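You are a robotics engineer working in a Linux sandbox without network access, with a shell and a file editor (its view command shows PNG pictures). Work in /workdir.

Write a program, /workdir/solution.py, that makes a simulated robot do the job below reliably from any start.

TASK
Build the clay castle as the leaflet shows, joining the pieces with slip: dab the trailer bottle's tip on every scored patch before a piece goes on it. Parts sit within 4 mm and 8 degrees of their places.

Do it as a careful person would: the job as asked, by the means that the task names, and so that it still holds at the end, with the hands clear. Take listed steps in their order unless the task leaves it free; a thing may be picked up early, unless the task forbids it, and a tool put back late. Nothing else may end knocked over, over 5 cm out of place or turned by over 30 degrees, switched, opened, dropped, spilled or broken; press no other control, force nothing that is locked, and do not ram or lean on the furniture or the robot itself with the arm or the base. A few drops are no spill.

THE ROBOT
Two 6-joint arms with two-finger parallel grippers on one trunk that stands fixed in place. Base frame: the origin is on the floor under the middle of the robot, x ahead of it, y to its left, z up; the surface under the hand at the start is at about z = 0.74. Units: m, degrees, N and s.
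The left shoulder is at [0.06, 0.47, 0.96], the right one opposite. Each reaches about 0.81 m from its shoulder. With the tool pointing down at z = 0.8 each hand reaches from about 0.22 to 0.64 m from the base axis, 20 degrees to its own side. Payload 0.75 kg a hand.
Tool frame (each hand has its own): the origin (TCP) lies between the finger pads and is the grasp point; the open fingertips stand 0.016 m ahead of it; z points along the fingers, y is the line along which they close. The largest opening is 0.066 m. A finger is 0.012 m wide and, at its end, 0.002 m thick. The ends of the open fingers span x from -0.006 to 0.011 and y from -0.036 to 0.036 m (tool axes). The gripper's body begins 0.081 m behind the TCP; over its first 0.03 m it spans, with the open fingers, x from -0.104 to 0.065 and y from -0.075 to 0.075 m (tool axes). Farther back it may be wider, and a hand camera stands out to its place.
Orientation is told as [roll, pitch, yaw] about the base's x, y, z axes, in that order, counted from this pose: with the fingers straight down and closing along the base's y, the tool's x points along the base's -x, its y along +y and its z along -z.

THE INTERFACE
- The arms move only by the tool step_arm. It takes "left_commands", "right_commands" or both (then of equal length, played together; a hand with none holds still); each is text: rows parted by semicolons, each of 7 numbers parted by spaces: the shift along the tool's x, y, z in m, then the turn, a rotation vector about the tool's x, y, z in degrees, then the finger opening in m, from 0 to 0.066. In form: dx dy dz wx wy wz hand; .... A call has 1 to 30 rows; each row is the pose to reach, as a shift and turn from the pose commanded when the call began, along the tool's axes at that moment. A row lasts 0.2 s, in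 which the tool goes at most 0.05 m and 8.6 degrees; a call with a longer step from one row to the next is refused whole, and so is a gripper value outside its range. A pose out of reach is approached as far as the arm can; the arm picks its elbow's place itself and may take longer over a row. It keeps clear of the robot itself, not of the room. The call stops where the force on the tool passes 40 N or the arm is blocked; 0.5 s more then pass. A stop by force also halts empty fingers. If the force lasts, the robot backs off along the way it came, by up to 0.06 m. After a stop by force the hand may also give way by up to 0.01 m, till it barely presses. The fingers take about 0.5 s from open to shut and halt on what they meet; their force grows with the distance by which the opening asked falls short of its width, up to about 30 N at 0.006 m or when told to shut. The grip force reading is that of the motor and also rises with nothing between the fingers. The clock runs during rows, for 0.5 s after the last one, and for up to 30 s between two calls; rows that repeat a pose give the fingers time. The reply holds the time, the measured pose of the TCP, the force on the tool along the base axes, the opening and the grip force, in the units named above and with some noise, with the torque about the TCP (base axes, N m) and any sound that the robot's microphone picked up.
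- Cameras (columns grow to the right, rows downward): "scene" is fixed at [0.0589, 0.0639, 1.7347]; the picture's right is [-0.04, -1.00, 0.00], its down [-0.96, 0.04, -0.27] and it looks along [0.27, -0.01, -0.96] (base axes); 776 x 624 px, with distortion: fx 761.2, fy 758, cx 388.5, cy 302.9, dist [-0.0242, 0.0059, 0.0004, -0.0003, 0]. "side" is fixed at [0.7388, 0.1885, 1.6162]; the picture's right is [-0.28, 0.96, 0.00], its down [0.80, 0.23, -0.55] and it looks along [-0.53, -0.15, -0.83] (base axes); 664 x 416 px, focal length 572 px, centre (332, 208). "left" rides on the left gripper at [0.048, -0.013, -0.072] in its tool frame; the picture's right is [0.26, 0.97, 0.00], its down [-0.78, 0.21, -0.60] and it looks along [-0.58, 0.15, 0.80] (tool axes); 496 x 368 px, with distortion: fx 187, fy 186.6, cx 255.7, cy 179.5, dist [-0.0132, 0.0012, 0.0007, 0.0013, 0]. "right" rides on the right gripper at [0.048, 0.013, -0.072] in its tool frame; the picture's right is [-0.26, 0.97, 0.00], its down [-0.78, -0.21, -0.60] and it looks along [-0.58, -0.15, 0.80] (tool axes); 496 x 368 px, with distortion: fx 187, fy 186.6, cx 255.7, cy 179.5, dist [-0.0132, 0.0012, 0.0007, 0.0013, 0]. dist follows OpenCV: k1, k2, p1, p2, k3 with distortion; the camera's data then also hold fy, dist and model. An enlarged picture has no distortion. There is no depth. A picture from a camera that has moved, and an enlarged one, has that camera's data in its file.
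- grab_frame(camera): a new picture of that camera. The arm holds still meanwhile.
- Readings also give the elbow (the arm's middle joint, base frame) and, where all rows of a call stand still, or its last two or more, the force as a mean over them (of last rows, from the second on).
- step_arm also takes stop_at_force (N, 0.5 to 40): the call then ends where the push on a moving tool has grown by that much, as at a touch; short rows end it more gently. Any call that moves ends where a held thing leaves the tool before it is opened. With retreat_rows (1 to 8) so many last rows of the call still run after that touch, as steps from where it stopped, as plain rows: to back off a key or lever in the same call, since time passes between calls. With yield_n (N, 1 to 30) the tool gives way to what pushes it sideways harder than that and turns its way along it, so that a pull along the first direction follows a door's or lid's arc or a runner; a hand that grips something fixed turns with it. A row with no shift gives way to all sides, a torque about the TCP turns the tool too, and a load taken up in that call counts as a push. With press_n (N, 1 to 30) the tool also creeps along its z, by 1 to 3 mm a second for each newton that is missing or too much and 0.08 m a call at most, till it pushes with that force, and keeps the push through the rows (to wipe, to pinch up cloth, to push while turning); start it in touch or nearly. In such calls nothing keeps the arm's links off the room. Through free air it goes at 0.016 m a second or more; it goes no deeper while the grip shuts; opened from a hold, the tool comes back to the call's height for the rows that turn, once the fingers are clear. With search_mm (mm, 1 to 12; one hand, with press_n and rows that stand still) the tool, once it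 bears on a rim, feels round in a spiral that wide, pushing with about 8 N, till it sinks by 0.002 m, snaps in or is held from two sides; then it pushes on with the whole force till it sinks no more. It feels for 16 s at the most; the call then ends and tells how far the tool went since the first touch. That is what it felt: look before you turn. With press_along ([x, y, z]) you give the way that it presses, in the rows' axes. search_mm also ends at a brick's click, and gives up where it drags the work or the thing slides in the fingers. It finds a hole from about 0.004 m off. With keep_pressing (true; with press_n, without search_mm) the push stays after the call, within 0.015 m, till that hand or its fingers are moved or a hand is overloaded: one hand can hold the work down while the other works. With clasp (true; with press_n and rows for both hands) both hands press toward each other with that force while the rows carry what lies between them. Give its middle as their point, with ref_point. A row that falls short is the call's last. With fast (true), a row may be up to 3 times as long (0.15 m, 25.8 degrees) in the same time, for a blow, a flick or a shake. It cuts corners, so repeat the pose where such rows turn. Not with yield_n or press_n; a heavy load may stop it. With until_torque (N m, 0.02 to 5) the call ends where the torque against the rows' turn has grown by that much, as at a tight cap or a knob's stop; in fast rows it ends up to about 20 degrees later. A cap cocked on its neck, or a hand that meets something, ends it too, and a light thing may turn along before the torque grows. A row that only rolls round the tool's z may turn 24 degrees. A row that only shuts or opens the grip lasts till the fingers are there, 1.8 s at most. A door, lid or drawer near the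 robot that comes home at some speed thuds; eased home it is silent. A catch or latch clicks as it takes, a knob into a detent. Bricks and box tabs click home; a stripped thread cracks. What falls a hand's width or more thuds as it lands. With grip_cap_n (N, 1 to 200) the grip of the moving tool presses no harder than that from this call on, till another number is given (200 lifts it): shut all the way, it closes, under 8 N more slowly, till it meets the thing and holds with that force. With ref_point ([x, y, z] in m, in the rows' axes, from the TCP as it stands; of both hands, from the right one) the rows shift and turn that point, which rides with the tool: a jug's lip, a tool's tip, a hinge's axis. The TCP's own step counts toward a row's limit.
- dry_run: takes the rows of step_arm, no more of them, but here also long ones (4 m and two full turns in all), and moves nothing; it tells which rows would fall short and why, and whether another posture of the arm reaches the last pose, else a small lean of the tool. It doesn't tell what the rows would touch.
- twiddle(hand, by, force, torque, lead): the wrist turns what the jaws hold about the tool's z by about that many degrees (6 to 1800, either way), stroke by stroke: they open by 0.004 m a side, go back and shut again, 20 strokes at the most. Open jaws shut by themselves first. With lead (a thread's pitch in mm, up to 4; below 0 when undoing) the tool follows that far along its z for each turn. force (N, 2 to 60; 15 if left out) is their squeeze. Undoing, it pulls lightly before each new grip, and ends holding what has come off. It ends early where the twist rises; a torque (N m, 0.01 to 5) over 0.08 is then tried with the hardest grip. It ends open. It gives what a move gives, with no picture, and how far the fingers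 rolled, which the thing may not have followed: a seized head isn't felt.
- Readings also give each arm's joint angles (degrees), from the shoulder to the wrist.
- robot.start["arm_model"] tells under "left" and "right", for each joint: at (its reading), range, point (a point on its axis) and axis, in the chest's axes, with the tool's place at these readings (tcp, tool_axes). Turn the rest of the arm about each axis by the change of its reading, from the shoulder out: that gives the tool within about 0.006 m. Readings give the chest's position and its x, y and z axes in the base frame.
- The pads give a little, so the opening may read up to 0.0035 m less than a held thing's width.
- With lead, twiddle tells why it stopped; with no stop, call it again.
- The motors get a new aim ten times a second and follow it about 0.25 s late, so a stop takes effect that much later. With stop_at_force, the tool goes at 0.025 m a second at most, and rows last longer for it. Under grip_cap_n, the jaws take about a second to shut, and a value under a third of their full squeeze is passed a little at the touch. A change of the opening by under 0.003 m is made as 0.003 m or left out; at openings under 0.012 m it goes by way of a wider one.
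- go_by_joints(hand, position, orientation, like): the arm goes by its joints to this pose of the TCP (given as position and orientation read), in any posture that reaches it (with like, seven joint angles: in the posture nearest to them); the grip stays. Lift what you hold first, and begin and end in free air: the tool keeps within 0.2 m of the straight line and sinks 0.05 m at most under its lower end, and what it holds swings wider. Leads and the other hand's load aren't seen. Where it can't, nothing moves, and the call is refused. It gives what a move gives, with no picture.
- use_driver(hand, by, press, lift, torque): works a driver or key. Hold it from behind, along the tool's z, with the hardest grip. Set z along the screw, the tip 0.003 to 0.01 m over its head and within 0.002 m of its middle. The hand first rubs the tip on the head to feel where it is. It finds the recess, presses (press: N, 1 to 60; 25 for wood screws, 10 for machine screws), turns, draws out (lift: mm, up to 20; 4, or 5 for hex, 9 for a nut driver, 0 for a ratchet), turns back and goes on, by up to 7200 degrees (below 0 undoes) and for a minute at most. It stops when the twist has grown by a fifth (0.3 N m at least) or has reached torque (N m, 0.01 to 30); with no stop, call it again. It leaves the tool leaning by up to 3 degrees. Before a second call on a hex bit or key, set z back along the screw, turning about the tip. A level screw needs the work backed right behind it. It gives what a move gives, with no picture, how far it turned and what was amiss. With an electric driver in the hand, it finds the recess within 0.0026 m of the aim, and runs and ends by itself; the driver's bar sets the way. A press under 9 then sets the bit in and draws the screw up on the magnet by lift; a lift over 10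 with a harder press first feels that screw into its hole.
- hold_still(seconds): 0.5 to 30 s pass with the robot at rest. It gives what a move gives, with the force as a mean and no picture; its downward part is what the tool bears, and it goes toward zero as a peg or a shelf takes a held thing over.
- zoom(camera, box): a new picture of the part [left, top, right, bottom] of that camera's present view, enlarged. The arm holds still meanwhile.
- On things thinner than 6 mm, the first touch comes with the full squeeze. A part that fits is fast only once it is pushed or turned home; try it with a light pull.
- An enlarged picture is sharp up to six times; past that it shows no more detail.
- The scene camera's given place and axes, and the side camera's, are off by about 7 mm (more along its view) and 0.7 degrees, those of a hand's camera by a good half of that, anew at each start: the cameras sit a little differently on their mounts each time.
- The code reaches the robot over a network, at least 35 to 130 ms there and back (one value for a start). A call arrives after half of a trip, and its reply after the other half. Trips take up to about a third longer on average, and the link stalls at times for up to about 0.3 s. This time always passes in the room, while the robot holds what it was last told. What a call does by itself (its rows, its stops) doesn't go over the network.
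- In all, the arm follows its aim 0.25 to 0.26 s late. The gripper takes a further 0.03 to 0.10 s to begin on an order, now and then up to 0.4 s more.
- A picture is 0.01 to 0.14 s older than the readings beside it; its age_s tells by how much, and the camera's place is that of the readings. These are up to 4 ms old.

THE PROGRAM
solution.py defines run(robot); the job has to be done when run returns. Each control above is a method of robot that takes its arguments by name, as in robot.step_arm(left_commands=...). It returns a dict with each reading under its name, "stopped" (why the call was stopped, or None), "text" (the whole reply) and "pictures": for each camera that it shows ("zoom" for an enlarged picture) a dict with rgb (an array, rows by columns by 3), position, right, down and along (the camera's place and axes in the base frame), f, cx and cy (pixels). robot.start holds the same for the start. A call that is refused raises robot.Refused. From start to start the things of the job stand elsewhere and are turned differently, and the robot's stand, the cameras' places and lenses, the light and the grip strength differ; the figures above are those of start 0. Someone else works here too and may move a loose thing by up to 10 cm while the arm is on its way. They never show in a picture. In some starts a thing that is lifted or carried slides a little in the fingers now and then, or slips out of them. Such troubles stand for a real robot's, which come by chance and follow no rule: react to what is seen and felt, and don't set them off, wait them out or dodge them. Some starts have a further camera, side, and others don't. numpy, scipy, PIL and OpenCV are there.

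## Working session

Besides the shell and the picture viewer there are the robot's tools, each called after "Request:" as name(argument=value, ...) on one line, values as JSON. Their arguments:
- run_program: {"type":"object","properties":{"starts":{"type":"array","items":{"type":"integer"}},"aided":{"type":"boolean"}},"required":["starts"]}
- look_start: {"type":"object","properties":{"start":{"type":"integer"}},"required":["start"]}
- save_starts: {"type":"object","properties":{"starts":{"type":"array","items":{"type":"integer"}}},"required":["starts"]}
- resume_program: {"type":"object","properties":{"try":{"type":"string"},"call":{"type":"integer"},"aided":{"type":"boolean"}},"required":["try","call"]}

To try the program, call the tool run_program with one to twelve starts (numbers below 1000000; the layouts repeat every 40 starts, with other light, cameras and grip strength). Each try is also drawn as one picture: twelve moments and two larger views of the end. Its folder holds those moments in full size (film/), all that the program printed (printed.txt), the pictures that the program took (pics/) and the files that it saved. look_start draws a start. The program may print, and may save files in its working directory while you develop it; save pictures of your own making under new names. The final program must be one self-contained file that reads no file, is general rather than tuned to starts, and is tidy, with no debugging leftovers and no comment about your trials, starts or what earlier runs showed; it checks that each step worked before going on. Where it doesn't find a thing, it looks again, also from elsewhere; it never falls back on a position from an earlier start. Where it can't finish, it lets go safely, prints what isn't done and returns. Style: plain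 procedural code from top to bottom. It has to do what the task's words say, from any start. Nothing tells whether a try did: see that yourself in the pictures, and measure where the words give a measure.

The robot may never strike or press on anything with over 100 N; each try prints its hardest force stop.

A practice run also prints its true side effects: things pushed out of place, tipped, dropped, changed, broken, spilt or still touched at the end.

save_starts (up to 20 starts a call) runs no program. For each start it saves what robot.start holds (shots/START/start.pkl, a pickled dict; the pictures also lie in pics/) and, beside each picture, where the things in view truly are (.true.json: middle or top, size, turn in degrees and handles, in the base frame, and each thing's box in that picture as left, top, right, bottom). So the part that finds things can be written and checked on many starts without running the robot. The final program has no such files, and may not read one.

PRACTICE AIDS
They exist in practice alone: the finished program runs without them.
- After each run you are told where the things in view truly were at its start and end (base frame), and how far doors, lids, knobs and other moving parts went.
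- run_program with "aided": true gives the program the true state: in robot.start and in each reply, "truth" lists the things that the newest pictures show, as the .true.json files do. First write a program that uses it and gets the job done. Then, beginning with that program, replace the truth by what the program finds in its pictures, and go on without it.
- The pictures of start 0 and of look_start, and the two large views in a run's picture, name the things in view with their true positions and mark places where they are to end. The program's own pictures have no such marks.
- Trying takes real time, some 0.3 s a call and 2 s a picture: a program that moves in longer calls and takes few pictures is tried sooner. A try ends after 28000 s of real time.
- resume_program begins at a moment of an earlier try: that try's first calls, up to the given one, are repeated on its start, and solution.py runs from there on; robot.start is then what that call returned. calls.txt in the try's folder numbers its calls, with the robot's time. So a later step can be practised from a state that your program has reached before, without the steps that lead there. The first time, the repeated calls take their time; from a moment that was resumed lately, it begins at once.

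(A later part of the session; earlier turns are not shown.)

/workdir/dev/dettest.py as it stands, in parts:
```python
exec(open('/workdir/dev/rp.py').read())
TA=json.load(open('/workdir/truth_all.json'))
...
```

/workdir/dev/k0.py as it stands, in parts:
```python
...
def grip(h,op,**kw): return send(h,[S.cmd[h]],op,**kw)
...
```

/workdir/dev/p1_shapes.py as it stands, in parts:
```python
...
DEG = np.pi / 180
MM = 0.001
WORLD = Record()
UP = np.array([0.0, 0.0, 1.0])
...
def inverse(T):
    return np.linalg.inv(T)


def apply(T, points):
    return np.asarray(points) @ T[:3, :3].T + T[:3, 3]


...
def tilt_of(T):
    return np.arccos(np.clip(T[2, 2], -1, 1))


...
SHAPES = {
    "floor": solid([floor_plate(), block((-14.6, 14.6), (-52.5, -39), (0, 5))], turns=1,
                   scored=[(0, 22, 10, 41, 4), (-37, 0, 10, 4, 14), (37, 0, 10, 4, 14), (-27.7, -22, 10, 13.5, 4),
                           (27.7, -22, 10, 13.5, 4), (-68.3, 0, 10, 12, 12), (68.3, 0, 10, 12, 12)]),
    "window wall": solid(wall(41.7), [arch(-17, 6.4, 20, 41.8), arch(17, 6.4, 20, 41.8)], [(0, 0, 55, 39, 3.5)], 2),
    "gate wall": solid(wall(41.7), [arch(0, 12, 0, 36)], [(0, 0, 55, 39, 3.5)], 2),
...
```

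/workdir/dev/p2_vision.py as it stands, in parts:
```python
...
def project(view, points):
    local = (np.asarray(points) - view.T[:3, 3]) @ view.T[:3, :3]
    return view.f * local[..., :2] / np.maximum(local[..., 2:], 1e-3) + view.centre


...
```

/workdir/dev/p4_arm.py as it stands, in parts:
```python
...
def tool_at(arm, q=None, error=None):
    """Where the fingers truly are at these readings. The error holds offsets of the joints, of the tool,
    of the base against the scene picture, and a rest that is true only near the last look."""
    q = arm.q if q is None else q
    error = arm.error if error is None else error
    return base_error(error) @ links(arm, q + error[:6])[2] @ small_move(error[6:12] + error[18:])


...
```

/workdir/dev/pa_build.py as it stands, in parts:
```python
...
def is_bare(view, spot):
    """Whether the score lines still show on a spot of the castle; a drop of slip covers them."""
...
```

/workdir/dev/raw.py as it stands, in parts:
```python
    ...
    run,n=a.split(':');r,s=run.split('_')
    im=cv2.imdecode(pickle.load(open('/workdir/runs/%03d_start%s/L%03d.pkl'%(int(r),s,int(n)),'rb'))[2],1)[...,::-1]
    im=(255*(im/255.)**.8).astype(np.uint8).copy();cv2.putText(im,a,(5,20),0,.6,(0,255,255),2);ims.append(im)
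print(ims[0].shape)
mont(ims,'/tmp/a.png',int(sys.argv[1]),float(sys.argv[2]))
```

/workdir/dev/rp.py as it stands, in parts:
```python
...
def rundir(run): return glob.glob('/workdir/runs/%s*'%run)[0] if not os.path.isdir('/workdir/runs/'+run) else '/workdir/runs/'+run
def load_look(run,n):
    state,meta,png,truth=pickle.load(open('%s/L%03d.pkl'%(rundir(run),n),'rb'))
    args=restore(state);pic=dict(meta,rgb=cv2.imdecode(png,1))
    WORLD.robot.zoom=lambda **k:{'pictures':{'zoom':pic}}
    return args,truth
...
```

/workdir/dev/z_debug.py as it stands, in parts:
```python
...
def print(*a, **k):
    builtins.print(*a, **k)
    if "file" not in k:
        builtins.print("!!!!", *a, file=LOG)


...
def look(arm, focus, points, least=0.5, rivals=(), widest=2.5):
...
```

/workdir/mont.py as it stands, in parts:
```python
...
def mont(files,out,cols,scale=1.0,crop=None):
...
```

```bash
cd /workdir && cat > /tmp/bare.py <<'E'
exec(open('/workdir/dev/rp.py').read())
ims=[]
for a in sys.argv[1:]:
    run,n=a.split(':');r,s=run.split('_');args,truth=load_look('%03d_start%s'%(int(r),s),int(n))
    view=look(*args);pts=args[2][:len(args[2])-len(SHAPES['bottle'].corners)];px=project(view,pts)
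    k=3;c=px.mean(0).astype(int);im=(255*(view.rgb[...,::-1]/255.)**.8).astype(np.uint8)
    M=np.array([[k,0,300-k*c[0]],[0,k,225-k*c[1]]],float);im=cv2.warpAffine(im,M,(600,450),flags=cv2.INTER_CUBIC)
    for p,P in zip(px,pts):
        bare=is_bare(view,apply(inverse(WORLD.floor.T),P));cv2.circle(im,tuple((M@[*p,1]).astype(int).tolist()),3,(0,0,255) if bare else (0,255,0),-1)
    cv2.putText(im,a+' %.2fmm/px'%(np.linalg.norm(view.T[:3,3]-pts[0])/view.f/MM),(5,20),0,.6,(0,255,255),2);ims.append(im)
mont(ims,'/tmp/a.png',3,1.0)
E
cp /tmp/bare.py dev/bare.py; python3 /tmp/bare.py 33_64:22 33_64:43 33_49:31 33_49:59 33_49:177 33_66:32 33_66:39 33_66:115 33_66:129
```

```text
(no output)
```

View /tmp/a.png

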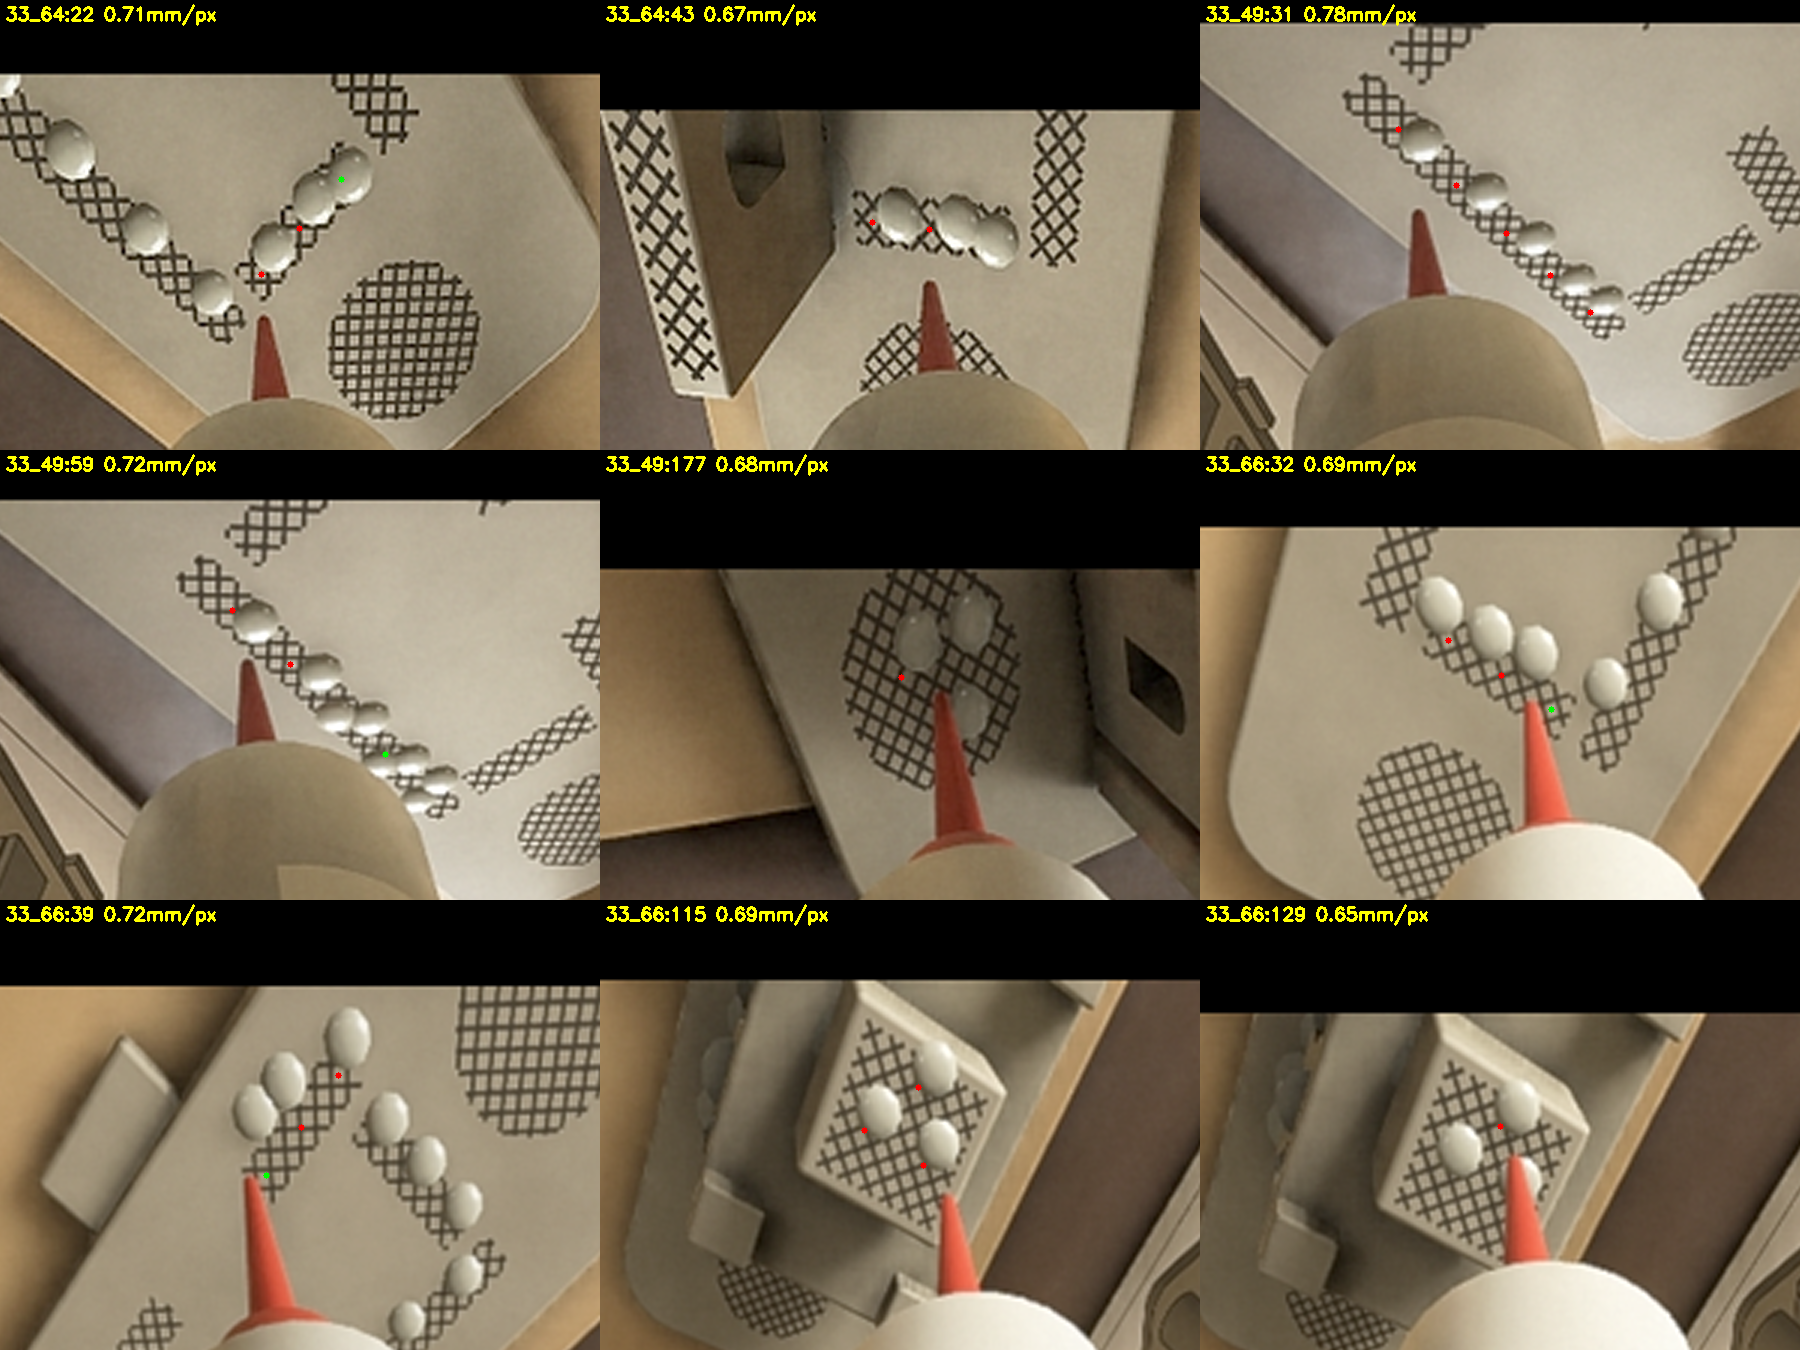

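```bash
cd /workdir && sed -n 92,104p runs/033_start66/log.txt | cut -c1-200; cat > /tmp/blob.py <<'E'
exec(open('/workdir/dev/rp.py').read())
import re
np.set_printoptions(precision=1)
def blob_off(view,spots):
    g=np.stack(np.meshgrid(*2*[np.arange(-35,36)*0.4*MM],[0.7*MM]),-1)[:,:,0];acc=0
    for spot in spots:
        px=project(view,apply(WORLD.floor.T,spot+g)).astype(np.float32)
        light=np.log(cv2.remap(view.rgb,px,None,cv2.INTER_CUBIC).astype(np.float32)+10)
        acc=acc+light.mean(2)-np.median(light.mean(2))+2*((light[...,2]-light[...,0])-np.median(light[...,2]-light[...,0]))
    acc=cv2.GaussianBlur(acc,(0,0),5)[14:-14,14:-14];j,i=np.unravel_index(acc.argmax(),acc.shape)
    return g[j+14,i+14]*[1,1,0]
for run in sys.argv[1:]:
    L=open(rundir(run)+'/log.txt').read().split('dab_patch')[1:]
    for seg in L[:7]:
        ns=[int(n) for n in re.findall(r'\] L(\d+) ',seg)][:3];td=[float(t) for t in re.findall(r'touch_down -> (\S+)',seg.split('] L%d '%ns[2])[0])]
        if len(td)<3: continue
        args,truth=load_look(run,ns[1]);look(*args);arm=args[0];tool=tool_at(arm);B=tool@arm.grip;cam=apply(tool,arm.mount[:3,3]);grip=arm.grip
        tb=[t for t in truth if 'bottle' in t['name']][0];tf=[t for t in truth if 'floor' in t['name']][0]
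        e=(np.array(tb['centre'])-apply(B,SHAPES['bottle'].middle))-(np.array(tf['centre'])-apply(WORLD.floor.T,[0,-.0065,.005]))
        ray=B[:3,3]-cam;u=ray*[1,1,0]/np.linalg.norm(ray[:2]);A=np.array([u,np.cross(UP,u),UP])
        args,truth=load_look(run,ns[2]);view=look(*args);pts=apply(inverse(WORLD.floor.T),args[2][:len(args[2])-len(SHAPES['bottle'].corners)])
        off=WORLD.floor.T[:3,:3]@blob_off(view,pts)
        print(run[-2:],ns[1],'blob',(A@off/MM)[:2],'touch %.1f'%td[0],'ray %.0f'%(np.arccos(-ray[2]/np.linalg.norm(ray))/DEG),'tilt %.1f true %d'%(tilt_of(B)/DEG,tb['tilt']),'axis',(A@B[:3,2]/DEG)[:2],'centre err',A@e/MM,'grip',grip[:3,3]/MM,flush=True)
E
export OMP_NUM_THREADS=1; python3 /tmp/blob.py 033_start{44,48,51,52,56,57,62,64,66} | awk 'NR%2==1'
```

```text
[  214 c108 p37] dab_patch [ 37.  -10.5  10. ] grip 21 in view True
[  216 c110 p38] L30 r q0.95/0.83 0.1s tool[-0. 0. -0.][-0.1 0.  0. ] floor(76,1.00,0.55)[0. 0. 0.][ 0. -0. 0.] held(243)[ 0.1 -0.1 -0.1][-0.  0. -0.1] true-mine [-4.8  2.4 -0.1]
[  219 c111 p38]     settle miss [0.8 1. 3.4][ 0.3 -0.4 -0.4] F [0.0, -0.2, 1.3]
[  219 c112 p39] L31 r q0.89/1.01 0.1s tool[ 0.1 0.2 -0.2][-0.1 0.1 0. ] held(286)[-0.  0.1 0. ][ 0. -0.  0.1] true-mine [-4.   2.7 -0.3]
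[  221 c113 p39]     settle touch miss [0.1 0.1 1.6][-0.  0.  0.4] F [-1.1, -1.8, 4.9]
[  221 c113 p39]   touch_down -> -0.9 0.0s
[  224 c114 p39]     settle touch miss [ 1. -0.6 2. ][-0. -0.4 0.3] F [3.8, 2.5, 6.8]
[  224 c114 p39]   touch_down -> -0.5 0.0s
[  226 c115 p39]     settle touch miss [-0.3 0.6 1.9][ 0.1 -0.2 0.6] F [-6.0, -4.8, 3.5]
[  226 c115 p39]   touch_down -> -0.6 0.0s
[  230 c118 p40] L32 r q0.91/1.02 0.1s tool[0.1 0.1 0.1][-0. 0. -0.] held(267)[ 5. -1. -2.1][ 0.4 2.9 -0.3] true-mine [-5.8  3.4 -0.9]
[  230 c118 p40]   is_bare -> BARE 0.0s
[  230 c118 p40]   is_bare -> BARE 0.0s
44 25 blob [-4.   4.4] touch 0.1 ray 15 tilt 8.2 true 9 axis [8.  1.9] centre err [-1.   0.3  0.8] grip [ 38.6  -0.9 114. ]
44 31 blob [-3.5  3.9] touch -0.5 ray 17 tilt 8.1 true 9 axis [7.8 1.9] centre err [ 0.1 -0.7 -0.2] grip [ 45.7  -0.5 111.2]
44 37 blob [-2.8  3.4] touch -0.2 ray 19 tilt 7.8 true 8 axis [7.6 1.5] centre err [-0.4 -0.4  0.6] grip [ 51.6  -0.1 108.4]
44 69 blob [-3.7  1.5] touch -0.2 ray 15 tilt 8.3 true 9 axis [8.  2.1] centre err [ 0.5 -0.6 -0.4] grip [ 43.9   0.6 112.8]
48 25 blob [0.5 3.2] touch 0.3 ray 31 tilt 8.1 true 8 axis [-7.6 -2.7] centre err [-0.1  0.6  0.3] grip [ 41.   -0.3 113.3]
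48 31 blob [-0.6  1.9] touch 0.2 ray 29 tilt 8.1 true 8 axis [-6.4  5. ] centre err [ 0.6 -0.6  0.1] grip [ 40.9  -0.3 113.2]
48 66 blob [-1.2  1.4] touch -0.3 ray 39 tilt 15.8 true 16 axis [-15.5  -2. ] centre err [-0.   0.5  0.1] grip [ 40.2  -0.  114.3]
51 20 blob [ 2.4 -1.4] touch 0.2 ray 18 tilt 8.1 true 8 axis [4.6 6.7] centre err [-0.3  0.3  0.6] grip [ 40.   -0.8 113. ]
51 26 blob [-0.2 -0.5] touch -0.4 ray 15 tilt 8.0 true 8 axis [ 7.9 -0.7] centre err [ 0.1 -0.4  0.8] grip [ 40.2  -0.7 112.9]
51 32 blob [-1.4 -2.5] touch 0.3 ray 15 tilt 8.0 true 8 axis [ 7.9 -0.7] centre err [ 0.1 -0.3  1. ] grip [ 40.3  -0.6 112.9]
51 66 blob [-0.6 -1.9] touch -0.4 ray 16 tilt 8.0 true 8 axis [5.9 5.3] centre err [ 0.9 -0.1  0.3] grip [ 41.2  -1.1 112.9]
52 18 blob [1.6 2.4] touch 0.0 ray 27 tilt 8.1 true 8 axis [-4.3  6.9] centre err [-0.5  0.4  0.7] grip [ 41.7  -0.1 114.3]
52 24 blob [1.1 2.3] touch 0.4 ray 24 tilt 0.4 true 1 axis [ 0.4 -0.1] centre err [-0.5  0.3  0.4] grip [ 44.2  -0.2 115.3]
52 59 blob [ 2.1 -0.6] touch 0.1 ray 31 tilt 7.8 true 8 axis [-7.2  3.1] centre err [-0.7  0.3  0.5] grip [ 41.6   0.  114.6]
56 22 blob [3.9 7.8] touch 0.3 ray 15 tilt 7.7 true 8 axis [7.5 1.7] centre err [-1.4 -0.5  0. ] grip [ 40.6  -0.2 112.9]
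56 28 blob [ 0.1 -0.6] touch -0.5 ray 14 tilt 8.3 true 8 axis [7.8 2.7] centre err [0.5 0.7 1.1] grip [ 40.8  -0.2 112.8]
56 34 blob [-0.4 -2.9] touch 0.1 ray 15 tilt 7.7 true 8 axis [7.6 1.6] centre err [ 0.3 -0.5  0.5] grip [ 40.9  -0.1 112.8]
56 67 blob [ 1.  -1.9] touch -0.7 ray 15 tilt 7.9 true 8 axis [7.5 2.4] centre err [-0.3 -1.5  0.7] grip [ 40.6  -0.5 112.5]
57 21 blob [ 5.5 -5.5] touch -0.3 ray 22 tilt 0.6 true 0 axis [-0.6 -0.1] centre err [-0.3  0.7  0.5] grip [ 42.1  -0.7 113.1]
57 29 blob [-0.4  4.3] touch -0.3 ray 22 tilt 0.2 true 1 axis [ 0.2 -0.1] centre err [-0.8  0.5  1.3] grip [ 43.7  -0.6 112.6]
57 64 blob [4.1 0.7] touch 0.0 ray 24 tilt 8.0 true 8 axis [-3.8  7.1] centre err [-0.   0.5  0.8] grip [ 41.1  -0.7 114.1]
62 26 blob [ 3.6 -4. ] touch 0.2 ray 16 tilt 8.1 true 8 axis [6.7 4.5] centre err [-0.9 -1.9  0. ] grip [ 41.1  -0.4 114.5]
62 36 blob [ 0.7 -2.3] touch 0.1 ray 15 tilt 8.0 true 8 axis [ 7.9 -0.9] centre err [ 0.3  0.1 -0.2] grip [ 41.4  -0.5 115. ]
62 42 blob [-2.1 -1.2] touch -0.4 ray 16 tilt 7.8 true 8 axis [7.3 2.8] centre err [-0.2 -0.8  0.4] grip [ 41.5  -0.5 114.9]
62 76 blob [-1.  -2.9] touch 0.1 ray 15 tilt 8.3 true 8 axis [8.1 1.9] centre err [ 0.5 -0.9  0.3] grip [ 40.   -0.2 115.1]
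64 21 blob [ 3.4 -4.9] touch -0.1 ray 30 tilt 8.2 true 8 axis [-8.1 -1.3] centre err [-0.7  0.3  0.9] grip [ 41.2   0.3 113.3]
64 48 blob [-1.6  4.2] touch -0.0 ray 26 tilt 15.6 true 16 axis [-7.7 13.4] centre err [-0.5  0.2  0.8] grip [ 40.6   0.7 115.1]
64 68 blob [1.2 2.6] touch -1.1 ray 26 tilt 15.5 true 15 axis [-7.8 13.1] centre err [-1.6  0.1 -1.2] grip [ 40.5   0.8 114.7]
66 23 blob [9.5 1.9] touch -0.6 ray 17 tilt 8.0 true 8 axis [ 5.5 -5.8] centre err [-0.3  0.3  0.9] grip [ 41.1   0.5 113.2]
66 31 blob [-7.9 -0.8] touch -0.9 ray 17 tilt 7.8 true 8 axis [6.6 4.2] centre err [-0.7 -0.3  0.7] grip [ 42.4   0.1 112.6]
66 45 blob [ 3.5 -6.3] touch -0.1 ray 20 tilt 7.8 true 8 axis [6.8 3.9] centre err [-0.6 -0.6  0.5] grip [ 56.   -2.2 106.3]
66 82 blob [-2.9  0.1] touch -0.1 ray 16 tilt 8.0 true 8 axis [7.7 1.9] centre err [-0.4  0.2  1.3] grip [ 41.4  -0.1 111.7]
```

```bash
cd /workdir; wc -l dev/p*.py dev/z_debug.py; ls runs | tail -15; cat build.sh
```

```text
   246 dev/p1_shapes.py
   267 dev/p2_vision.py
   250 dev/p3_survey.py
   185 dev/p4_arm.py
    82 dev/p5_identify.py
   112 dev/p6_travel.py
   193 dev/p7_look.py
   175 dev/p8_locate.py
   204 dev/p9_route.py
   584 dev/pa_build.py
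    16 dev/plans.py
   264 dev/z_debug.py
  2578 total
032_start45
032_start47
032_start53
033_start44
033_start48
033_start49
033_start51
033_start52
033_start56
033_start57
033_start59
033_start60
033_start62
033_start64
033_start66
#!/bin/sh
# build.sh [dev part...] : concatenate the parts into solution.py
cd /workdir; cat dev/p[0-9a]_*.py "$@" > solution.py; python3 -m py_compile solution.py && wc -l solution.py
```

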